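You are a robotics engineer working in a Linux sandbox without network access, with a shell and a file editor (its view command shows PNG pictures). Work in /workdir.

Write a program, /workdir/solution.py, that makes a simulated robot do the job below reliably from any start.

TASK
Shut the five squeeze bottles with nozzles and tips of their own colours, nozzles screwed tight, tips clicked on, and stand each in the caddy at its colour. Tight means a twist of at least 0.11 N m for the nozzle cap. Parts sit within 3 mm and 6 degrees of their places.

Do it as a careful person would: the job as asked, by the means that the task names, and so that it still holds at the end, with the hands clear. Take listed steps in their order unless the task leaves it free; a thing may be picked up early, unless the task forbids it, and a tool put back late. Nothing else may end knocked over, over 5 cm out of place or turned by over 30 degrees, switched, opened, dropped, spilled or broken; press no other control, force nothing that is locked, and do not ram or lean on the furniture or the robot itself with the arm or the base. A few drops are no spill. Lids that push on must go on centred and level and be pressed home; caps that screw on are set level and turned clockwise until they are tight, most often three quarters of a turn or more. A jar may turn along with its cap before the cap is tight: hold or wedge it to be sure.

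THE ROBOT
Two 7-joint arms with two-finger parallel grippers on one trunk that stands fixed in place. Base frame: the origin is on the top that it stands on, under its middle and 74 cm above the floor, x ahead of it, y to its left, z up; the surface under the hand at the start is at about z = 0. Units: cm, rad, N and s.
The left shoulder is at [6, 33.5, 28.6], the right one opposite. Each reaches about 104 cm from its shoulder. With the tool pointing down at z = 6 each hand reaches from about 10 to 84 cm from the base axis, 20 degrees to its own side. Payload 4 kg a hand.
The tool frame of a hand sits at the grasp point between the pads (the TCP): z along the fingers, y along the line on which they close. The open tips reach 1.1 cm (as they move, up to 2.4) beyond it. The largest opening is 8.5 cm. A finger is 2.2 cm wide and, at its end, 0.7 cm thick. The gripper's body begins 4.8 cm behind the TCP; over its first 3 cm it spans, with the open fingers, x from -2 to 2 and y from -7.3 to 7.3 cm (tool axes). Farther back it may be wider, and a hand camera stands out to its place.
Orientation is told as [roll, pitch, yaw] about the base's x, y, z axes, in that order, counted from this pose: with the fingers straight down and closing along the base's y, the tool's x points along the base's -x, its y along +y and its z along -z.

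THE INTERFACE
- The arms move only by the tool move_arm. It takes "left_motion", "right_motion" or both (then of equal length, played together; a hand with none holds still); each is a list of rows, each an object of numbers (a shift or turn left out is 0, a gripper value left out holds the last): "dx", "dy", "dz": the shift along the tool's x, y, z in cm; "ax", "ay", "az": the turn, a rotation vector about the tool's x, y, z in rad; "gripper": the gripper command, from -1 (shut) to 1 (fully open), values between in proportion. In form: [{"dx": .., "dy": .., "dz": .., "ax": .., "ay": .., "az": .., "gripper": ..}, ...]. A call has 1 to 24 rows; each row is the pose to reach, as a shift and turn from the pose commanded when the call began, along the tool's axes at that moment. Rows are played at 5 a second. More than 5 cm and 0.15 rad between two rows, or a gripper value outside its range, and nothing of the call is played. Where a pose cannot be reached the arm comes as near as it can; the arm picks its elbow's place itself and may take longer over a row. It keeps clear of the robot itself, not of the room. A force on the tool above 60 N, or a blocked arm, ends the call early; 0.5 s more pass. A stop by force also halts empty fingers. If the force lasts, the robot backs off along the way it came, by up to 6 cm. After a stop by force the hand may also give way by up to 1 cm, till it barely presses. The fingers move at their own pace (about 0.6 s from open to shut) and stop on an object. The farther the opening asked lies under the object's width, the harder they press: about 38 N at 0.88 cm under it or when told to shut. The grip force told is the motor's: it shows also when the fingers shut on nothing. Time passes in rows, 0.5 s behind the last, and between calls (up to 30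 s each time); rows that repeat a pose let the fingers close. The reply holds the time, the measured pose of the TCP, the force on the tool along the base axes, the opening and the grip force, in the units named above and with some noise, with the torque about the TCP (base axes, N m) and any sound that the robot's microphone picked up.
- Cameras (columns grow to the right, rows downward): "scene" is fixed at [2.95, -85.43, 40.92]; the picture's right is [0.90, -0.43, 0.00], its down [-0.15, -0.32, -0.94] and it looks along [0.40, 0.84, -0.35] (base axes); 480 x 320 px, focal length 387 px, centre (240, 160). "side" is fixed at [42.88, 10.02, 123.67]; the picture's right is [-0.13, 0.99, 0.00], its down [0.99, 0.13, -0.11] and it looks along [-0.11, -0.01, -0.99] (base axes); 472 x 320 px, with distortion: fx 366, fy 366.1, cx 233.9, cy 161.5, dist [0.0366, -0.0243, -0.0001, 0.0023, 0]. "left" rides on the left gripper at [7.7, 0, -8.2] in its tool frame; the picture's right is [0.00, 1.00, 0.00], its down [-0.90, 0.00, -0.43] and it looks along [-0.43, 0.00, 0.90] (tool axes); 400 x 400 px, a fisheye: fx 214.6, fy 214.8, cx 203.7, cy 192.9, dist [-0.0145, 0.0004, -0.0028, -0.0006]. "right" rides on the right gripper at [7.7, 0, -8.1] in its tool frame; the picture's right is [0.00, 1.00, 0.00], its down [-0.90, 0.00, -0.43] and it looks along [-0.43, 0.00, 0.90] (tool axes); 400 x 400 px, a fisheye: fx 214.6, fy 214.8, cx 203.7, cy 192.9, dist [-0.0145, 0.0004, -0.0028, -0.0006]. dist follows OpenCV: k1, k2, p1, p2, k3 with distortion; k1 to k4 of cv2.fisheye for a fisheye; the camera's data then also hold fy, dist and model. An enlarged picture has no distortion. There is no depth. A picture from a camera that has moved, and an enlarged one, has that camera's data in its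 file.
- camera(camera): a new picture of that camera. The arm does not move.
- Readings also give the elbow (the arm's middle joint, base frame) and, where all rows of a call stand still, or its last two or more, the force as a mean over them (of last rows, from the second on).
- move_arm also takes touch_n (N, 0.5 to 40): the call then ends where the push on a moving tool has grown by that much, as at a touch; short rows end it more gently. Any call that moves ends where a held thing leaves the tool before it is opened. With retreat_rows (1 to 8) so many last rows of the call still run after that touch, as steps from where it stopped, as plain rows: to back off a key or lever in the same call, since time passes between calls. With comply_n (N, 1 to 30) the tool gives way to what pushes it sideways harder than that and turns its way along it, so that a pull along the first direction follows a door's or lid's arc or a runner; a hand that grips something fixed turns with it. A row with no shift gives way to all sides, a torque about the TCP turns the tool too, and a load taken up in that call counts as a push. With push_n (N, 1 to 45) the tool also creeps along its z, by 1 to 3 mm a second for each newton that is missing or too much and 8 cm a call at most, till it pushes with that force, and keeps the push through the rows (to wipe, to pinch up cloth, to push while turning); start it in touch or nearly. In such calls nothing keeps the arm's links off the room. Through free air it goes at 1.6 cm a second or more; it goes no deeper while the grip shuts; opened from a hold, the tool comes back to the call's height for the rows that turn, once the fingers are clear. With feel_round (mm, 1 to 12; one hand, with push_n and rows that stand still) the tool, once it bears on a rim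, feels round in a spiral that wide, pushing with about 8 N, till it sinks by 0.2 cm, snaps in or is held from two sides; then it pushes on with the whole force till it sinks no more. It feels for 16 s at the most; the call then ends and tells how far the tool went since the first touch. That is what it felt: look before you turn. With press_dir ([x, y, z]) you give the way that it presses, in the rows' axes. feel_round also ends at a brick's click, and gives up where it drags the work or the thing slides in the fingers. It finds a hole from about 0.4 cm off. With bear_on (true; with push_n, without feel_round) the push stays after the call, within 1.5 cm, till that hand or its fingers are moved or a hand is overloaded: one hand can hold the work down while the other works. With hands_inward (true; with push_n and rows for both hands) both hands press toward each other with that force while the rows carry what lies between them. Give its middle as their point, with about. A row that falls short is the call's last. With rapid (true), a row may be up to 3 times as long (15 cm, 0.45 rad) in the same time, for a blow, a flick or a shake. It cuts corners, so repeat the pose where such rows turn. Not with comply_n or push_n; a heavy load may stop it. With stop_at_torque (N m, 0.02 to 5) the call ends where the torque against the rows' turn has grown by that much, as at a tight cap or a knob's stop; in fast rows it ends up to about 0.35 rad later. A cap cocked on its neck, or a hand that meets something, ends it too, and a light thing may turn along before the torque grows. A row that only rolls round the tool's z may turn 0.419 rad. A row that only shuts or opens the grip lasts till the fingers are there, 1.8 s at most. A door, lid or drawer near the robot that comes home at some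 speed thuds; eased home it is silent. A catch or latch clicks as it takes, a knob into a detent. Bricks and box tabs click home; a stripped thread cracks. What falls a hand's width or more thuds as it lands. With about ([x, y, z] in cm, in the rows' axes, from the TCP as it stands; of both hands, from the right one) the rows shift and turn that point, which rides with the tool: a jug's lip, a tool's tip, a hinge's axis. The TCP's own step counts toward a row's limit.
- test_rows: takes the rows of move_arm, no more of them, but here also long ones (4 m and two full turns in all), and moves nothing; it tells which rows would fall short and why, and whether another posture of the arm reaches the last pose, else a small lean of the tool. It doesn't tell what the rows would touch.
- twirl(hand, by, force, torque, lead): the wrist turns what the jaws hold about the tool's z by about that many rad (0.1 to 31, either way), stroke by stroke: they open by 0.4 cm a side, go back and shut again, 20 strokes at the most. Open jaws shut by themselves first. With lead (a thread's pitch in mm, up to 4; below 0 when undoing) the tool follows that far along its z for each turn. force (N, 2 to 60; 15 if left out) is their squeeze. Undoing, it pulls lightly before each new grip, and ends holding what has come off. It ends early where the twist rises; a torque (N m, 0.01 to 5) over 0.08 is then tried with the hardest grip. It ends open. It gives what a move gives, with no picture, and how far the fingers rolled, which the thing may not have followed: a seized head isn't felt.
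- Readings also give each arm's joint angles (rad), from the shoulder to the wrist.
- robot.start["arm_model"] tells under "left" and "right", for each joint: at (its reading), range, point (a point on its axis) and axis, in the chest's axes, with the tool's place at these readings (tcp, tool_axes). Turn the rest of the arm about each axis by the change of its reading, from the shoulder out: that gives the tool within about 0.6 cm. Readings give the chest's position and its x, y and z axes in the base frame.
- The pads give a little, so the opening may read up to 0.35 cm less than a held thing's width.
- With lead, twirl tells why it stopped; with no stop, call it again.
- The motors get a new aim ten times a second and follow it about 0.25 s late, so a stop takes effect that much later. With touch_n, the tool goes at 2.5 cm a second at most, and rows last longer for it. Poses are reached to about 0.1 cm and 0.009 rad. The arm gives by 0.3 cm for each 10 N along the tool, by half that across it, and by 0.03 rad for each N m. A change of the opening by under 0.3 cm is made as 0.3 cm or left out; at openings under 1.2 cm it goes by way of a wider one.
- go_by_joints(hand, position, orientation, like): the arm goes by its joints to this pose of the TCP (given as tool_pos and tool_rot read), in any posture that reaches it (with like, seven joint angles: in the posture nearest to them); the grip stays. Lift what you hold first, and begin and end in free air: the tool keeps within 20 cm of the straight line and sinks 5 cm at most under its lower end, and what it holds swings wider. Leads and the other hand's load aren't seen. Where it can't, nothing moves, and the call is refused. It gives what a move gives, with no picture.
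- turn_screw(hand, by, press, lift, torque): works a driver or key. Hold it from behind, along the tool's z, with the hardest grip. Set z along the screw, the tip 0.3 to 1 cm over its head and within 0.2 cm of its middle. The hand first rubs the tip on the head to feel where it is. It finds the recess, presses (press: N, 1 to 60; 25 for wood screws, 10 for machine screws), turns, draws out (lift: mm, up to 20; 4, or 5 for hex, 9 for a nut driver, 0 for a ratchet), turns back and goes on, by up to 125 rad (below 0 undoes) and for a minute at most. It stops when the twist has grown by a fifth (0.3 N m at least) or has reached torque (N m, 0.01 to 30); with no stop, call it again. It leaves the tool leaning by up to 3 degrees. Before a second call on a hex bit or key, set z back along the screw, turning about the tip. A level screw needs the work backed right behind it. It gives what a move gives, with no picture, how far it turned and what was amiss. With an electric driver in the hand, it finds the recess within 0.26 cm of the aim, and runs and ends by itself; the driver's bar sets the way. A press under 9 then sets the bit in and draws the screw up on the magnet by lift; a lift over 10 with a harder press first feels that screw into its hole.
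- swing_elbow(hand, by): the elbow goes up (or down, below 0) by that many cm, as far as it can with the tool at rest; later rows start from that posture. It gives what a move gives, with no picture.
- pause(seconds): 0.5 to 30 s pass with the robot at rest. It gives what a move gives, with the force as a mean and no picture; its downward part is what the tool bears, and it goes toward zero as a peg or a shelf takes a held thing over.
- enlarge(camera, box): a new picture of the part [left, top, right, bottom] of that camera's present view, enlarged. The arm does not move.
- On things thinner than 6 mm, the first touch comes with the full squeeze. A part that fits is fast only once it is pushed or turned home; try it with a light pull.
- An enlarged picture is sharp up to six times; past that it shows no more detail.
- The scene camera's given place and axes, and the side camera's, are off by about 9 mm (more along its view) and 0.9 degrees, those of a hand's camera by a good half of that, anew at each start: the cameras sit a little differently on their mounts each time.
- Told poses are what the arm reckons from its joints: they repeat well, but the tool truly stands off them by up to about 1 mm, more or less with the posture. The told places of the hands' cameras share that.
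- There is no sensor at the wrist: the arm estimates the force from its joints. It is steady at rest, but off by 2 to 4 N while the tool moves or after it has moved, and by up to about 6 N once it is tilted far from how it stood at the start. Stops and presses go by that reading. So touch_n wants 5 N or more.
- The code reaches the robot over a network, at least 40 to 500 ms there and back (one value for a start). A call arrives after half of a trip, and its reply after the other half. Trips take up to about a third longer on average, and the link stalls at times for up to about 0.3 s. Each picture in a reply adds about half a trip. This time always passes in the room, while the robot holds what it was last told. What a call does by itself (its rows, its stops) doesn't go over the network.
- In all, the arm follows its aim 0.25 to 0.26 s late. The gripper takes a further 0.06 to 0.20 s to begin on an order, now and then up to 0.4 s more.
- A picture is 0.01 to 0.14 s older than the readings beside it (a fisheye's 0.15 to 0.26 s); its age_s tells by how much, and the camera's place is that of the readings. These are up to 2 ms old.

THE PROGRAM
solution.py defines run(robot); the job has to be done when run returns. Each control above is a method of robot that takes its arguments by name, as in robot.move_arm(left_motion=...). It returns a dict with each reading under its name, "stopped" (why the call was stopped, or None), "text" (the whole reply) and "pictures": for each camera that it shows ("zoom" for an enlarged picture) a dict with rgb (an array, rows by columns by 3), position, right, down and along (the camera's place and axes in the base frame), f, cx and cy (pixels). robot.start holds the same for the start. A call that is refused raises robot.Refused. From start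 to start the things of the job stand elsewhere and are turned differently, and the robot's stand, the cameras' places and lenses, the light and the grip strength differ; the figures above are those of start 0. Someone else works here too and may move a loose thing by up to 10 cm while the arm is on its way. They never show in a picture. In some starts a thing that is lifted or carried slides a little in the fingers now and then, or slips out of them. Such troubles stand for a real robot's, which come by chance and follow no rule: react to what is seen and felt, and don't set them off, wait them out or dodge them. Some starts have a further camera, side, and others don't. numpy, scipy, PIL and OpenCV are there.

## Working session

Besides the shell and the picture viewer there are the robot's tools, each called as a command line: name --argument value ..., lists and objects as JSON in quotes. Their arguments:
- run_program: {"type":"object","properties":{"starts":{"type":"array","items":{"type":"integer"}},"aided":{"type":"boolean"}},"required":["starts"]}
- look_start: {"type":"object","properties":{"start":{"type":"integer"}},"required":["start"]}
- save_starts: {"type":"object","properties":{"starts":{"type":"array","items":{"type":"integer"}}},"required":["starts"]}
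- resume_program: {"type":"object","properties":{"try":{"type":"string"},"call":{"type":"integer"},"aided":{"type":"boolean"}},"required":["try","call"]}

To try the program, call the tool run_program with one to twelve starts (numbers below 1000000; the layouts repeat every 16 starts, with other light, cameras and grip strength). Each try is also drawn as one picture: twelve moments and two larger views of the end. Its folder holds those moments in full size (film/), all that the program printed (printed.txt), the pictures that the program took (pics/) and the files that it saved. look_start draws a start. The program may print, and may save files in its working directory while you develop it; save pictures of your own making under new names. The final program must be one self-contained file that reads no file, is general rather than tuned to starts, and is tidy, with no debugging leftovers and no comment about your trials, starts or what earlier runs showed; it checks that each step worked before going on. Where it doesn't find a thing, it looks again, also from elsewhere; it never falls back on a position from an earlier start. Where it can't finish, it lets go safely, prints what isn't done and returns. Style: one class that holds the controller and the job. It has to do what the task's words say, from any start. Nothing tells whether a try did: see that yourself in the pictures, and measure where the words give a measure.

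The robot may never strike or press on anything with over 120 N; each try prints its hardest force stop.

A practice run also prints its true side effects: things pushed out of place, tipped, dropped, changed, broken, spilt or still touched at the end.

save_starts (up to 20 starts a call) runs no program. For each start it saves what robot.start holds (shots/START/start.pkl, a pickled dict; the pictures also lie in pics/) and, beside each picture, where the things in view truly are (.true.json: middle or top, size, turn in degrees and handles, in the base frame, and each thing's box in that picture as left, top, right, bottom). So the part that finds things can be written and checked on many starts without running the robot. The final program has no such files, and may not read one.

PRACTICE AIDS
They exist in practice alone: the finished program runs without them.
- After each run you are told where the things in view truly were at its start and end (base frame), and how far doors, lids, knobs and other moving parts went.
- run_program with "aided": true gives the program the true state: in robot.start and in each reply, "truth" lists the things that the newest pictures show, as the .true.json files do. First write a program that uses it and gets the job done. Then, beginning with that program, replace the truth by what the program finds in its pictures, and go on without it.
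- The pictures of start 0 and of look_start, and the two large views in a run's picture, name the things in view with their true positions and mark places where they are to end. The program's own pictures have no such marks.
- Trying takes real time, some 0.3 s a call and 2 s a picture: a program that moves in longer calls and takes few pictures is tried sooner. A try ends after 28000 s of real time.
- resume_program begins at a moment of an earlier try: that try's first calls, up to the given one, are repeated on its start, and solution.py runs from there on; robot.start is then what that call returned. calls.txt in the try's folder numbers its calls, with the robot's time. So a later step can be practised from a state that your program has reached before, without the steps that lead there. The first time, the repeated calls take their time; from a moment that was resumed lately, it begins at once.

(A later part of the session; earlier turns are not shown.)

View /workdir/v/a.png

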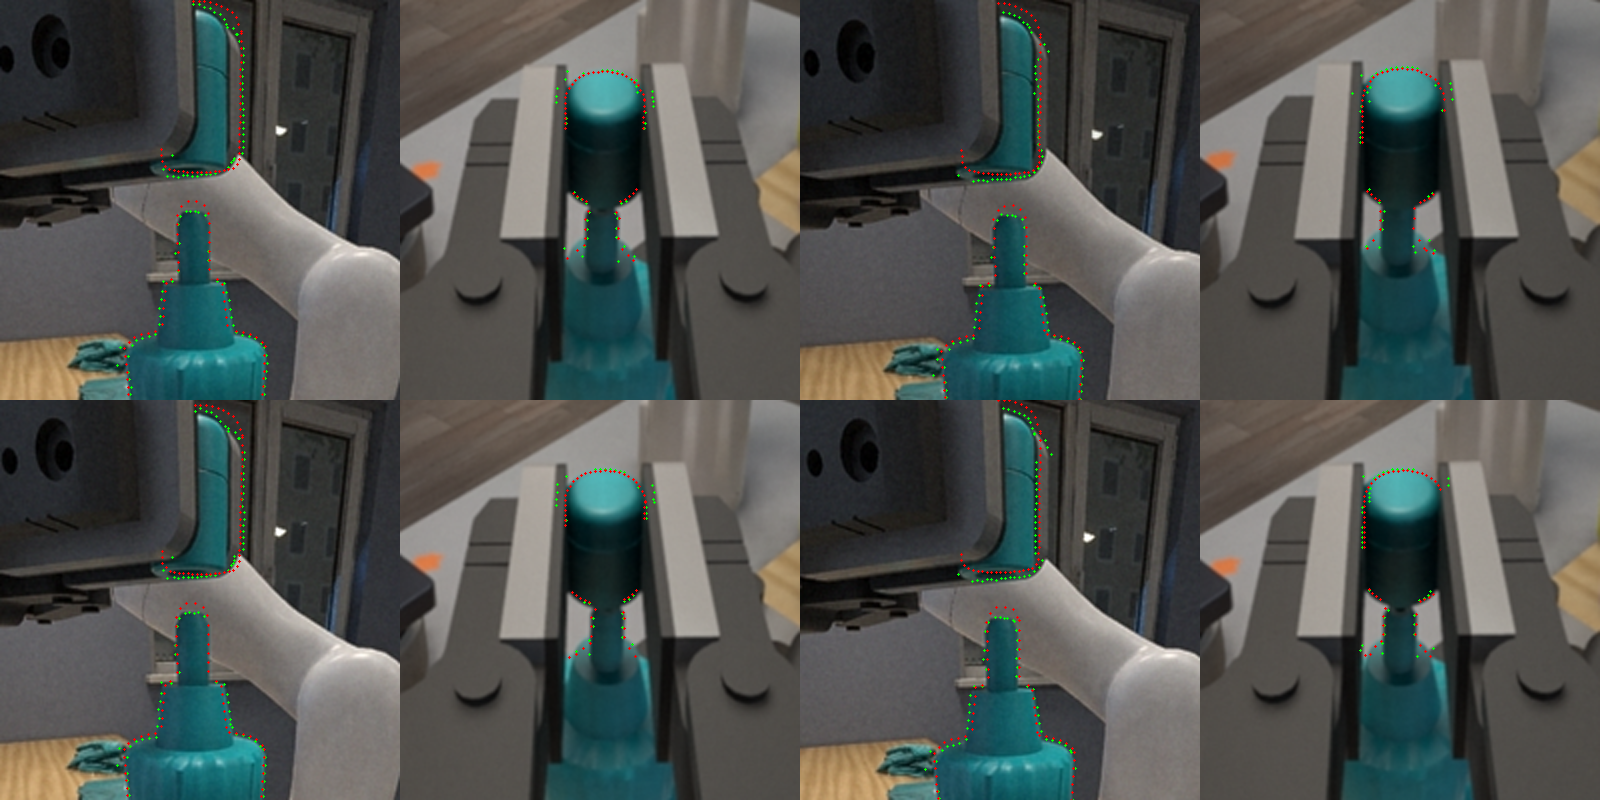

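```bash
cd /workdir && wc -l src/*.py && cat src/00_head.py src/10_geom.py
```

```text
   139 src/00_head.py
   196 src/10_geom.py
   326 src/20_arm.py
   398 src/30_see.py
   185 src/35_stock.py
   212 src/40_hand.py
   382 src/50_job.py
   102 src/90_debug.py
  1940 total
"""Shuts five squeeze bottles with their nozzles and tips and stands them in the caddy.

Lengths are in cm and poses are 4 x 4 matrices in the base frame.  A bottle, a nozzle
and a tip are solids of revolution, told by the middle of their lower end (``base``)
and the direction to their upper end (``axis``).
"""
import collections
import functools
import itertools
import warnings
from types import SimpleNamespace as Record

import cv2
import numpy as np
from scipy.ndimage import map_coordinates
from scipy.optimize import least_squares
from scipy.spatial import cKDTree
from scipy.spatial.transform import Rotation

HANDS = ('left', 'right')
SIDE = {'left': 1, 'right': -1}
OTHER = {'left': 'right', 'right': 'left'}
UP = np.array([0., 0., 1.])
FINGERS_DOWN = np.diag([-1., 1., -1.])

# The arms
UPPER_ARM, FOREARM, WRIST_TO_TCP = 42.08, 31.44, 30.95
JOINT_SIGNS = {'left': np.array([-1, 1, 1, 1, 1, 1, 1]), 'right': np.array([1, 1, -1, 1, -1, 1, -1])}
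SWINGS, BRANCHES = np.tile(np.linspace(-1.35, 1.35, 13), 2), np.repeat([1, -1], 13)
LINK_RADIUS, LINK_MARGIN, PAD_MARGIN, TRAVEL_MARGIN = 4.8, 5.6, .15, 3.
FULL_OPENING = 8.5
LENS = np.array([7.7, 0., -8.2])
LENS_SLANT = np.radians(25.5)


def unit(v):
    return v / np.linalg.norm(v, axis=-1, keepdims=True)


def heading(azimuth):
    return np.array([np.cos(azimuth), np.sin(azimuth), 0.])


def azimuth_of(v):
    return np.arctan2(v[1], v[0])


def turn(rotvec):
    return Rotation.from_rotvec(rotvec).as_matrix()


def turns(axis, angles):
    """Rotation matrices about a coordinate axis, for an array of angles."""
    i, j = (axis + 1) % 3, (axis + 2) % 3
    out = np.zeros(np.shape(angles) + (3, 3))
    out[..., axis, axis] = 1
    out[..., i, i] = out[..., j, j] = np.cos(angles)
    out[..., j, i] = np.sin(angles)
    out[..., i, j] = -np.sin(angles)
    return out


def pose_of(position, axes=np.eye(3)):
    pose = np.eye(4)
    pose[:3, :3], pose[:3, 3] = axes, position
    return pose


def camera_pose(picture):
    return pose_of(picture['position'], np.column_stack([picture['right'], picture['down'], picture['along']]))


def shifted(pose, by):
    return pose_of(pose[:3, 3] + by, pose[:3, :3])


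def backed(pose, by):
    return shifted(pose, -by * pose[:3, 2])


def carried(poses, points):
    """Points given in the frame of one pose or of many, in the base frame."""
    return points @ np.swapaxes(poses[..., :3, :3], -1, -2) + poses[..., None, :3, 3]


def tool_axes(azimuth, tilt=0.):
    """Fingers down with the camera toward the azimuth; a tilt leans the hand to that side."""
    out = heading(azimuth)
    x, z = np.cos(tilt) * out - np.sin(tilt) * UP, -np.sin(tilt) * out - np.cos(tilt) * UP
    return np.column_stack([x, np.cross(z, x), z])


def viewpoint(target, azimuth, slant, distance):
    """The tool pose whose camera looks at the target from that azimuth, slanted from above."""
    axes = tool_axes(azimuth, slant - LENS_SLANT)
    lens = target + distance * (np.sin(slant) * heading(azimuth) + np.cos(slant) * UP)
    return pose_of(lens - axes @ LENS, axes)


def between(corners):
    """Joint angles in small steps along straight legs."""
    return np.concatenate([np.linspace(a, b, 3 + int(np.abs(b - a).max() / .15 + np.abs(b - a)[:6].max() / .1))
                           for a, b in zip(corners, corners[1:])])


def finger_reach(opening):
    """How far the fingers reach past the TCP."""
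    return np.interp(opening, [1.3, 2.8, 4.2, 6, 8.5], [2.4, 2.35, 2.2, 1.88, 1.1])


@functools.lru_cache(64)
def hand_points(opening):
    """Points in the tool frame on the two pads, and on the rest of the hand."""
    def sheet(xs, corners, spacing):
        line = np.concatenate([np.linspace(a, b, 2 + int(np.linalg.norm(np.subtract(b, a)) / spacing))
                               for a, b in zip(corners, corners[1:])])
        return np.array([(x, side * y, z) for x in xs for y, z in line for side in (-1, 1)])

    def block(xs, y, z_low, z_high):
        return sheet(xs, [(0, z_low), (y, z_low), (y, z_high), (0, z_high)], 1.5)

    half, end = opening / 2, finger_reach(opening)
    pads = np.r_[sheet(np.linspace(-1.1, 1.1, 5), [(half, end), (half + .65, end)], .4),
                 sheet((-1.1, 0, 1.1), [(half, end - 3.7), (half, end), (half + .65, end), (half + .65, end - .6),
                                        (half + 1.4, end - .7), (half + 1.4, end - 3.7)], .6)]
    rings = [(radius * np.cos(a), radius * np.sin(a), z) for a in np.arange(16) * np.pi / 8
             for radius, z in ((3.75, -9.5), (3.75, -11), (4.6, -13))]
    body = np.concatenate([
        sheet((-1.9, 0, 1.9), [(half + 1.4, end - 3.7), (half + 3.4, end - 5), (6.3 + .13 * opening, -7.2), (3.75, -10)], 1.3),
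        sheet((-2, 0, 2), [(half, end - 4.5), (min(half, 1.5), -4.8), (0, -4.8)], 1.3), rings,
        block((6.7, 8.3, 10), 1.5, -12, -8.2), block((5, 6.6, 8.2), 4.6, -17, -13.6), block((-5.3, -3.8), 2.5, -12.6, -8.2)])
    return pads, body


def in_hand(points, opening):
    """Whether points in the tool frame lie within the fingers or the gripper's body."""
    x, y, z = np.abs(points[..., 0]), np.abs(points[..., 1]) - opening / 2, points[..., 2] - finger_reach(opening)
    return (((x < 1.2) & (y > 0) & (y < 1.5) & (z < .1) & (z > -4))
            | ((x < 2) & (y < 3.4) & (z < -3.7) & (z > -16) & ((y > 0) | (points[..., 2] < -4.8))))
CIRCLE = np.array([heading(a) for a in np.arange(72) * np.pi / 36])

# Paint colours: lowest hue, highest hue and least saturation; then the same where the picture is burnt out
COLOURS = {'pink': ((-38, 2, .36), (-55, 0, .22)), 'yellow': ((47, 80, .45), (50, 80, .34)),
           'orange': ((7, 26.5, .45), (7, 30, .40)), 'teal': ((160, 200, .36), (160, 200, .22)),
           'purple': ((248, 318, .29), (255, 300, .25))}

# Convex pieces of each kind of thing, as circles (height, radius) about its axis
SHAPES = {'bottle': [[(0, 1.9), (.15, 2.05), (8.3, 2.05), (9.25, 1.15)], [(9.2, 1.15), (9.47, 1.15)]],
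          'nozzle': [[(0, 1.36), (.08, 1.4), (1.5, 1.4), (1.62, 1.27)], [(1.6, .68), (2.72, .53)],
                     [(2.7, .29), (3.8, .29), (4, .17)]],
          'tip': [[(0, .58), (.07, .65), (1.68, .65), (1.83, .58), (1.9, .44)]]}
NECK = [(9.4, .95), (11, .95)]
LENGTH = {'bottle': 11., 'nozzle': 4., 'tip': 1.9}
RADIUS = {'bottle': 2.05, 'nozzle': 1.4, 'tip': .65}
PICTURE_AREA = {'bottle': (9, 70), 'nozzle': (3.3, 13), 'tip': (.9, 4.6)}
TIP_SEAM = 1.22

# What can sit on a bottle, with its height over the bottle's foot
LOOSE_NOZZLE, TIGHT_NOZZLE = ('nozzle', 10.25), ('nozzle', 9.65)
LOOSE_TIP, CLICKED_TIP = ('tip', 12.55), ('tip', 12.45)

# The furniture
CADDY_SIZE = np.array([29.2, 8., 4.2])
CADDY_FLOOR, HOLE_RADIUS, HOLE_PITCH, LABEL_TO_HOLE, HOLE_TO_MIDDLE = 1., 2.17, 5.5, 3.72, 1.1
LEAFLET_SIZE = (42., 19.3, 27.)
BOARD_SIZE = np.array([24., 26.])
BOARD_HEIGHT, PEG_HEIGHT, PEG_PITCH = .9, 1.1, 5.05

# Where the left hand holds a bottle in the air for the right one to work on
HOLD_HEIGHT = 4.8
WORK_FOOT = np.array([31., -10., 20.])
HOLD_POSE = backed(pose_of(WORK_FOOT + HOLD_HEIGHT * UP, tool_axes(np.radians(-115), -np.pi / 2)), .5)
TIGHTENING_TORQUE = .22

# What the left camera looks at in a survey (x, y), from which azimuth and how slanted; the right one mirrors it
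SURVEY = [(54, 12, 180, 28), (59, 36, -175, 30), (40, 58, -150, 6), (14, 52, -85, -14),
          (22, 54, -115, 14), (18, 18, -50, 14), (28, 18, 170, 14)]


def paint_mask(view, colour):
    masks = vars(view).setdefault('masks', {})
    if not masks:
        smooth = cv2.GaussianBlur(view.rgb.astype(np.float32) / 255, (0, 0), .7)
        hue, saturation, value = cv2.split(cv2.cvtColor(smooth, cv2.COLOR_RGB2HSV))
        for name, limits in COLOURS.items():
            plain, burnt = [((hue - low) % 360 < high - low) & (saturation > least) for low, high, least in limits]
            masks[name] = cv2.morphologyEx(np.uint8(np.where(value > .97, burnt, plain) & (value > .1)),
                                           cv2.MORPH_OPEN, np.ones((3, 3), np.uint8))
    return masks[colour]


def softened(errors):
    """Residuals for a least-squares fit in which outliers weigh little."""
    return np.sign(errors) * np.sqrt(np.log1p(errors ** 2))


def passing(point, origins, rays):
    """How near the rays pass the point."""
    return np.linalg.norm(np.cross(point - origins, rays), axis=-1)


def meet(origin_a, ray_a, origin_b, ray_b):
    """Where two rays come nearest, and by how much they miss each other."""
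    normal = np.cross(ray_a, ray_b)
    size = np.maximum(np.linalg.norm(normal, axis=-1, keepdims=True), 1e-6)
    gap = origin_b - origin_a
    far = np.sum(np.cross(gap, ray_b) * normal, -1, keepdims=True) / size ** 2
    miss = np.sum(gap * normal, -1, keepdims=True) / size
    return origin_a + far * ray_a + miss * normal / size / 2, miss[..., 0]


def ray_distance(origins, rays, base, axis, pieces):
    """By how much each ray passes the outline of a solid of revolution; below zero inside it."""
    cosine = rays @ axis
    sine = np.sqrt(np.maximum(1 - cosine ** 2, 1e-9))
    offset = origins - base
    offset = offset - np.sum(offset * rays, -1, keepdims=True) * rays
    along = offset @ axis / sine
    across = np.sqrt(np.maximum(np.sum(offset ** 2, -1) - along ** 2, 0))
    angle = np.radians(np.r_[-90, -87:-80:4, -76:-10:7, -8, -4, 0, 4, 8, 13:80:7, 83, 87, 90])
    rise, run = np.sin(angle), np.cos(angle)
    place = across[:, None] * run + along[:, None] * rise
    stretch = np.sqrt(run ** 2 + cosine[:, None] ** 2 * rise ** 2)
    climb = sine[:, None] * rise
    return np.min([(place - np.max([h * climb + r * stretch for h, r in piece], 0)).max(1) for piece in pieces], 0)


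def frame_about(axis):
    """Axes whose z is the given direction and whose y is level."""
    y = unit(np.cross(UP, axis)) if abs(axis[2]) < .9999 else np.array([0., 1., 0.])
    x = unit(np.cross(y, axis))
    return np.column_stack([x, np.cross(axis, x), axis])


def thing_of(kind, colour, base, axis, mounted=()):
    """A bottle, nozzle or tip; mounted lists the (kind, height) of what sits on a bottle."""
    return Record(kind=kind, colour=colour, base=np.array(base, float), axis=np.array(axis, float), mounted=list(mounted))


def moved(thing, pose):
    return thing_of(thing.kind, thing.colour, carried(pose, thing.base[None])[0], pose[:3, :3] @ thing.axis, thing.mounted)


def middle(thing):
    return thing.base + thing.axis * {'bottle': 4.6, 'nozzle': 1.25, 'tip': .95}[thing.kind]


def pointed(thing, axis):
    """The thing turned about its middle."""
    return thing_of(thing.kind, thing.colour, middle(thing) - axis * np.linalg.norm(middle(thing) - thing.base), axis, thing.mounted)


def levelled(thing):
    """The thing standing straight or lying flat, if it nearly does."""
    if abs(thing.axis[2]) > .97:
        return pointed(thing, UP * np.sign(thing.axis[2]))
    if abs(thing.axis[2]) < {'bottle': .1, 'nozzle': .15, 'tip': .3}[thing.kind]:
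        return pointed(thing, heading(azimuth_of(thing.axis)))
    return thing


def look_alikes(thing):
    """The ways of lying that are easily taken for each other: end for end, or a nozzle tipped onto its spout."""
    if stands(thing) or thing.kind == 'tip':
        return [thing]
    flat = heading(azimuth_of(thing.axis))
    if thing.kind == 'nozzle':
        return [pointed(thing, axis) for axis in (flat, unit(flat - .49 * UP), -flat)]
    return [thing, pointed(thing, -thing.axis)]


def taken_apart(bottle):
    """The bottle without its topmost part, and that part."""
    *rest, (kind, height) = bottle.mounted
    return [thing_of('bottle', bottle.colour, bottle.base, bottle.axis, rest),
            thing_of(kind, bottle.colour, bottle.base + height * bottle.axis, bottle.axis)]


def stands(thing):
    return abs(thing.axis[2]) > .8


def key_of(thing):
    return thing.kind, thing.colour


def painted_pieces(thing):
    return [[(h + height, r) for h, r in piece] for kind, height in [(thing.kind, 0)] + thing.mounted for piece in SHAPES[kind]]


def surface(thing, spacing):
    """Points that cover the thing's skin."""
    rings = []
    for piece in painted_pieces(thing) + [NECK] * (thing.kind == 'bottle'):
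        corners = np.array([(piece[0][0], 0), *piece, (piece[-1][0], 0)])
        for a, b in zip(corners, corners[1:]):
            for height, radius in np.linspace(a, b, 1 + int(np.linalg.norm(b - a) / spacing), endpoint=False):
                angles = np.linspace(0, 2 * np.pi, 4 + int(6.3 * radius / spacing), endpoint=False)
                rings.append(np.c_[radius * np.cos(angles), radius * np.sin(angles), np.full(len(angles), height)])
    return carried(pose_of(thing.base, frame_about(thing.axis)), np.concatenate(rings))


def lowest(thing):
    """The height of the thing's lowest point."""
    return thing.base[2] + min(h * thing.axis[2] - r * np.hypot(*thing.axis[:2]) for piece in painted_pieces(thing) for h, r in piece)


def off_axis(point, thing):
    """Where a point lies along the thing's axis, and its offset from that axis."""
    along = (point - thing.base) @ thing.axis
    return along, point - thing.base - along * thing.axis


def angle_between(a, b):
    return np.arccos(np.clip(a @ b, -1, 1))


def turn_between(a, b):
    """The least turn that takes one direction into another."""
    return turn(unit(np.cross(a, b) + 1e-12) * angle_between(a, b))


# The height map of the table top
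CELL, MAP_CORNER, MAP_SHAPE = .2, np.array([-30., -105.]), (600, 1050)


def cells(points):
    index = np.clip(np.rint((points[..., :2] - MAP_CORNER) / CELL).astype(int), 0, np.array(MAP_SHAPE) - 1)
    return index[..., 0], index[..., 1]


def map_points():
    return MAP_CORNER + CELL * np.stack(np.indices(MAP_SHAPE), -1)
```

```bash
cd /workdir && cat src/20_arm.py
```

```text
class Setback(Exception):
    """A step did not work; the job takes stock and tries again."""


class NoWay(Setback):
    """An arm finds no way to a pose."""


class OutOfReach(Setback):
    """A thing cannot be found or grasped as things stand."""


class BottleJob:
    """The controller of the two arms and the job that they do."""

    def __init__(self, robot):
        self.robot = robot
        self.reading = robot.start
        chest = np.array(robot.start['chest position'])
        arms = robot.start['arm_model']
        self.shoulder = {h: chest + [*arms[h]['point'][0][:2], arms[h]['point'][1][2]] for h in HANDS}
        self.joint_range = {h: np.array(arms[h]['range']) for h in HANDS}
        self.fisheye = {h: robot.start['pictures'][h] for h in HANDS}
        self.lens_mount = {h: np.linalg.inv(self.tool(h)) @ camera_pose(self.fisheye[h]) for h in HANDS}
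        self.lens_error = {h: np.eye(4) for h in HANDS}
        self.held = dict.fromkeys(HANDS)        # each hand's load, in its tool frame
        self.grip_width = {}
        self.at_work = False                    # whether the left hand holds its bottle ready for the right one
        self.things = {}                        # what lies on the table, by kind and colour
        self.lost = set()
        self.misses = []                        # places where a closer look found nothing
        self.caddy = self.furniture = self.heights = self.swollen = None
        self.failed_grasps = []
        self.surveys = 0
        self.snapped = self.giving_up = self.caddy_in_doubt = False

    # ------------------------------------------------------------------ readings and plain moves

    def call(self, control, **arguments):
        try:
            reply = getattr(self.robot, control)(**arguments)
        except self.robot.Refused as refusal:
            raise NoWay(f'{control} was refused: {refusal}') from None
        if 'left_tool_pos' in reply:
            self.reading = reply
        self.snapped |= any(sound in str(reply.get('heard')) for sound in ('snap', 'click'))
        for hand in HANDS:
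            if self.held[hand] and self.opening(hand) < self.grip_width[hand] - .7:
                thing = self.let_go(hand)
                self.lost.add(key_of(thing))
                raise Setback(f'the {thing.colour} {thing.kind} slipped out of the {hand} hand')
        return reply

    def tool(self, hand):
        axes = Rotation.from_euler('xyz', self.reading[f'{hand}_tool_rot']).as_matrix() @ FINGERS_DOWN
        return pose_of(self.reading[f'{hand}_tool_pos'], axes)

    def joints(self, hand):
        return np.array(self.reading[f'{hand}_joint angles'])

    def opening(self, hand):
        return self.reading[f'{hand}_gripper_width']

    def error_to(self, hand, pose):
        """The shift and the turn from the tool to a pose, in the tool's axes."""
        delta = np.linalg.inv(self.tool(hand)) @ pose
        return delta[:3, 3], Rotation.from_matrix(delta[:3, :3]).as_rotvec()

    def move(self, hand, pose, step=3., **options):
        """Moves in a straight line and tells why the move was stopped, if it was."""
        shift, twist = self.error_to(hand, pose)
        count = int(min(24, 1 + max(np.linalg.norm(shift) / step, np.linalg.norm(twist) / 0.12)))
        rows = [dict(zip(('dx', 'dy', 'dz', 'ax', 'ay', 'az'), (np.r_[shift, twist] * k / count).tolist()))
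                for k in range(1, count + 1)]
        return self.call('move_arm', **{f'{hand}_motion': rows}, **options)['stopped']

    def go(self, hand, pose, tolerance=None):
        """Moves through free air; with a tolerance, corrects until the reading is that near."""
        for _ in range(4):
            stopped = self.move(hand, pose)
            if stopped:
                raise Setback(f'the {hand} hand was stopped: {stopped}')
            shift, twist = map(np.linalg.norm, self.error_to(hand, pose))
            if shift < (tolerance or 0.5) and twist < 0.03:
                return
        if shift > 0.5 or twist > 0.05:
            raise Setback(f'the {hand} hand falls short')

    def feel(self, hand, pose, step=.3):
        """Moves gently until the pose or a touch, and tells how far from the pose it ends."""
        self.move(hand, pose, step, touch_n=8)
        return np.linalg.norm(self.error_to(hand, pose)[0])

    def grip(self, hand, width):
        command = float(np.clip(2 * width / FULL_OPENING - 1, -1, 1))
        self.call('move_arm', **{f'{hand}_motion': [{'gripper': command}] * 2})
        return self.opening(hand)

    def load(self, hand):
        """What the hand holds, in the base frame."""
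        return moved(self.held[hand], self.tool(hand))

    def take_hold(self, hand, thing):
        self.held[hand] = moved(thing, np.linalg.inv(self.tool(hand)))
        self.grip_width[hand] = self.opening(hand)

    def let_go(self, hand):
        """Counts the hand's load among the things on the table again."""
        thing = self.things[key_of(self.held[hand])] = self.load(hand)
        self.held[hand] = None
        self.at_work &= hand != 'left'
        return thing

    # ------------------------------------------------------------------ kinematics and ways

    def inverse(self, hand, poses):
        """Joint angles (poses, postures, 7) for all elbow swings and both shoulder branches."""
        axes = poses[:, None, :3, :3]
        line = poses[:, None, :3, 3] - WRIST_TO_TCP * axes[..., 2] - self.shoulder[hand]
        length = np.linalg.norm(line, axis=-1, keepdims=True)
        along = line / length
        cosine = np.clip((UPPER_ARM ** 2 + length ** 2 - FOREARM ** 2) / (2 * UPPER_ARM * length), -1, 1)
        lean = UP + [0, .3 * SIDE[hand], 0]
        high = unit(lean - (along @ lean)[..., None] * along)
        out = np.cos(SWINGS)[:, None] * high + np.sin(SWINGS)[:, None] * np.cross(along, high)
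        sine = np.sqrt(1 - cosine ** 2)
        upper, across = cosine * along + sine * out, sine * along - cosine * out
        bend = np.arccos(np.clip(np.sum(unit(line - UPPER_ARM * upper) * upper, -1), -1, 1))
        frame = np.stack([across, np.cross(upper, across), upper], -1)
        wrist = np.swapaxes(frame @ turns(1, bend), -1, -2) @ axes @ np.diag([-1., -1., 1.])

        def zyz(m, sign):
            return [np.arctan2(sign * m[..., 1, 2], sign * m[..., 0, 2]),
                    sign * np.arccos(np.clip(m[..., 2, 2], -1, 1)),
                    np.arctan2(sign * m[..., 2, 1], -sign * m[..., 2, 0])]

        return np.stack(zyz(frame, BRANCHES) + [bend] + zyz(wrist, 1), -1) * JOINT_SIGNS[hand]

    def forward(self, hand, joints):
        """The tool's pose, and points along the middle of the arm's links, for joint angles (..., 7)."""
        a = np.moveaxis(joints * JOINT_SIGNS[hand], -1, 0)
        upper = turns(2, a[0]) @ turns(1, a[1]) @ turns(2, a[2])
        fore = upper @ turns(1, a[3])
        axes = fore @ turns(2, a[4]) @ turns(1, a[5]) @ turns(2, a[6]) @ np.diag([-1., -1., 1.])
        elbow = self.shoulder[hand] + UPPER_ARM * upper[..., 2]
        wrist = elbow + FOREARM * fore[..., 2]
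        pose = np.zeros(joints.shape[:-1] + (4, 4))
        pose[..., :3, :3], pose[..., :3, 3], pose[..., 3, 3] = axes, wrist + WRIST_TO_TCP * axes[..., 2], 1
        links = [start[..., None, :] + np.array(steps)[:, None] * frame[..., None, :, 2] for start, frame, steps in (
            (elbow, upper, range(-20, 0, 5)), (elbow, fore, range(0, 31, 5)), (wrist, axes, range(0, 17, 4)))]
        return pose, np.concatenate(links, -2)

    def headroom(self, points, margin):
        """How far sets of points (..., n, 3) stay above everything on the table, past a margin to all sides."""
        if margin not in self.swollen:
            sizes = {tuple(1 + 2 * np.ceil(margin / CELL * heading(a)[:2] - .3).astype(int)) for a in (.26, .79, 1.31)}
            self.swollen[margin] = np.max([cv2.dilate(self.heights, np.ones(size, np.uint8)) for size in sizes], 0)
        return (points[..., 2] - self.swollen[margin][cells(points)]).min(-1) - margin

    def hand_room(self, poses, opening):
        """The headroom of the hand at these poses."""
        pads, body = hand_points(opening)
        return np.minimum(self.headroom(carried(poses, pads), PAD_MARGIN), self.headroom(carried(poses, body), .7))

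    def postures(self, hand, poses):
        """Joint angles at the first pose from which straight moves reach the others; best first, with costs."""
        joints = self.inverse(hand, np.array(poses))
        low, high = self.joint_range[hand].T
        margin = np.minimum(joints - low, high - joints).min((0, 2))
        smooth = np.abs(np.diff(joints, axis=0)).max((0, 2), initial=0) < 1.5
        free = (self.headroom(self.forward(hand, joints)[1], LINK_MARGIN) > 0).all(0)
        straightest = joints[..., [3, 5]].min((0, 2))
        cost = (.8 * SWINGS ** 2 + .25 * np.abs(joints[0] - self.joints(hand)).max(-1)
                + 4 * np.maximum(0, .35 - margin) + 3 * np.maximum(0, .6 - straightest))
        order = [k for k in np.argsort(cost) if margin[k] > .08 and smooth[k] and free[k] and straightest[k] > .25]
        return joints[0, order], cost[order]

    def outside(self, hand, joints):
        """Points on the hand and on what it holds, and along the links, at these joint angles."""
        pose, links = self.forward(hand, joints)
        points = list(hand_points(self.opening(hand))) + ([surface(self.held[hand], 1.)] if self.held[hand] else [])
        return carried(pose, np.concatenate(points)), links

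    def arm_gap(self, hand, path, other=None):
        """The least distance between this arm, along a path of joint angles, and the other one."""
        radii = (0, LINK_RADIUS)
        others = zip(self.outside(OTHER[hand], self.joints(OTHER[hand]) if other is None else other), radii)
        return min(cKDTree(theirs).query(mine.reshape(-1, 3), distance_upper_bound=20)[0].min() - a - b
                   for (theirs, a), (mine, b) in itertools.product(others, zip(self.outside(hand, path), radii)))

    def ways(self, hand, goal):
        """Lists of joint angles that lead to the goal clear of the room; the simplest first.

        The first and the last leg of each are straight up and straight down.
        """
        low, high = self.joint_range[hand].T

        def raised(joints):
            pose = self.forward(hand, joints)[0]
            found = [joints]
            for options in self.inverse(hand, np.array([shifted(pose, UP * rise) for rise in range(5, 31, 5)])):
                nearest = options[np.argmin(np.abs(options - found[-1]).sum(1))]
                if np.abs(nearest - found[-1]).max() > .8 or np.minimum(nearest - low, high - nearest).min() < .03:
                    break
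                found.append(nearest)
            return found

        def clear(a, b):
            points, links = self.outside(hand, between([a, b]))
            tcp = self.forward(hand, between([a, b]))[0][:, :3, 3]
            chord = unit(tcp[-1] - tcp[0] + 1e-6)
            return (self.headroom(points, TRAVEL_MARGIN).min() > 0 and self.headroom(links, LINK_MARGIN + 1.5).min() > 0
                    and np.linalg.norm(np.cross(tcp - tcp[0], chord), axis=1).max() < 17
                    and tcp[:, 2].min() > tcp[[0, -1], 2].min() - 4)

        starts, ends = raised(self.joints(hand)), raised(goal)
        pairs = sorted(itertools.product(range(len(starts)), range(len(ends))), key=lambda pair: sum(pair) + .1 * max(pair))
        for i, k in pairs:
            if clear(starts[i], ends[k]):
                yield [starts[i], ends[k]]
        for i, k in pairs[::3]:
            for x, y, share in itertools.product((30, 40), (40, 15), (.5, 0, 1)):
                mixed = (1 - share) * starts[i] + share * ends[k]
                for options in self.inverse(hand, np.array([pose_of([x, y * SIDE[hand], 36], tool_axes(np.pi))])):
                    via = np.r_[options[np.argmin(np.abs(options - mixed)[:, :5].sum(1) + 2 * SWINGS ** 2), :6], mixed[6]]
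                    if clear(starts[i], via) and clear(via, ends[k]):
                        yield [starts[i], via, ends[k]]

    def go_by_joints(self, hand, joints):
        pose = self.forward(hand, joints)[0]
        with warnings.catch_warnings():
            warnings.simplefilter('ignore')
            angles = Rotation.from_matrix(pose[:3, :3] @ FINGERS_DOWN).as_euler('xyz')
        return self.call('go_by_joints', hand=hand, position=pose[:3, 3].tolist(),
                         orientation=angles.tolist(), like=joints.tolist())['stopped']

    def travel(self, hand, poses, together=False):
        """Takes the arm to the first pose, in a posture that also reaches the others.

        The other arm makes way where it has to, unless both are to work together.
        """
        shift, twist = self.error_to(hand, poses[0])
        for goal in self.postures(hand, poses)[0][:4]:
            if np.hypot(*shift[:2]) < 2.5 and np.linalg.norm(twist) < .3 and np.abs(goal - self.joints(hand)).max() < .8:
                return self.go(hand, poses[0])
            refusals = 0
            for way in itertools.islice(self.ways(hand, goal), 12):
                path = between([self.joints(hand), *way, goal])
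                if together:
                    if self.arm_gap(hand, path) < min(2.5, self.arm_gap(hand, path[[0, -1]]) - .3):
                        continue
                else:
                    work = self.inverse(hand, np.array(poses))
                    work = work[:, np.argmin(np.abs(work[0] - goal).sum(1))]
                    if self.arm_gap(hand, np.r_[path, work]) < 5:
                        self.make_way(OTHER[hand], np.r_[path, work])
                if self.follow(hand, way):
                    return self.go(hand, poses[0])
                refusals += 1
                if refusals > 3:
                    break
        raise NoWay(f'the {hand} arm finds no way')

    def follow(self, hand, way):
        """Goes along a way; tells whether the robot took all of its legs."""
        if np.abs(way[0] - self.joints(hand)).max() > .01:
            self.go(hand, self.forward(hand, way[0])[0])
        for joints in way[1:]:
            try:
                stopped = self.go_by_joints(hand, joints)
            except NoWay:
                return False
            if stopped:
                raise Setback(f'the {hand} arm was stopped: {stopped}')
        return True

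    def make_way(self, hand, path=None):
        """Parks the arm on its own side, clear of a path that the other arm is to take."""
        axes = self.tool(hand)[:3, :3]
        level = abs(axes[2, 2]) < .3
        places = [pose_of([x, y * SIDE[hand], 30 if level else 36],
                          tool_axes(-2. * SIDE[hand], -np.pi / 2) if level else tool_axes(-2.2 * SIDE[hand]))
                  for x, y in ((34, 36), (30, 52), (24, 66))]

        def gap(place):
            joints = self.postures(hand, [place])[0]
            if not len(joints):
                return -np.inf
            return 20 if path is None else self.arm_gap(OTHER[hand], path, joints[0])

        self.travel(hand, [max(places, key=lambda place: min(gap(place), 8))], together=True)

    # ------------------------------------------------------------------ pictures

    def enlarge(self, hand, box):
        shot = self.call('enlarge', camera=hand, box=[int(round(v)) for v in box])['pictures']['zoom']
        return Record(hand=hand, rgb=shot['rgb'], f=shot['f'], centre=np.array([shot['cx'], shot['cy']]),
                      told=camera_pose(shot), hands=[(self.tool(h), self.opening(h)) for h in HANDS])

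    def wide_view(self, hand):
        """Four enlarged quarters of the middle of the camera's view, joined into one picture."""
        self.call('pause', seconds=.5)
        cx, cy = self.fisheye[hand]['cx'], self.fisheye[hand]['cy']
        size, f = 840, 500.
        joined = np.zeros((size, size, 3), np.uint8)
        for sx, sy in itertools.product((-1, 1), (-1, 1)):
            tile = self.enlarge(hand, [*np.minimum([cx - sx, cy - sy], [cx + sx * 134, cy + sy * 134]),
                                       *np.maximum([cx - sx, cy - sy], [cx + sx * 134, cy + sy * 134])])
            scale = f / tile.f
            warp = np.c_[scale * np.eye(2), size / 2 - scale * tile.centre]
            part = np.s_[(sy > 0) * size // 2:(1 + (sy > 0)) * size // 2, (sx > 0) * size // 2:(1 + (sx > 0)) * size // 2]
            joined[part] = cv2.warpAffine(tile.rgb, warp, (size, size))[part]
        return Record(hand=hand, rgb=joined, f=f, centre=np.full(2, size / 2), told=tile.told)

    def close_view(self, hand, point, radius):
        """An enlarged picture of the ball of that radius round the point."""
        self.call('pause', seconds=.5)
        x, y, z = self.tool(hand)[:3, :3].T @ (point - self.tool(hand)[:3, 3]) - LENS
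        seen = np.array([y, -x * np.cos(LENS_SLANT) - z * np.sin(LENS_SLANT), z * np.cos(LENS_SLANT) - x * np.sin(LENS_SLANT)])
        camera = self.fisheye[hand]
        off = np.hypot(*seen[:2]) + 1e-9
        middle = [camera['cx'], camera['cy']] + camera['f'] * np.arctan2(off, seen[2]) * seen[:2] / off
        half = np.clip(camera['f'] * radius / np.linalg.norm(seen), 30, 120)
        middle = np.clip(middle, half, np.array(camera['rgb'].shape[1::-1]) - half)
        return self.enlarge(hand, [*(middle - half), *(middle + half)])
```

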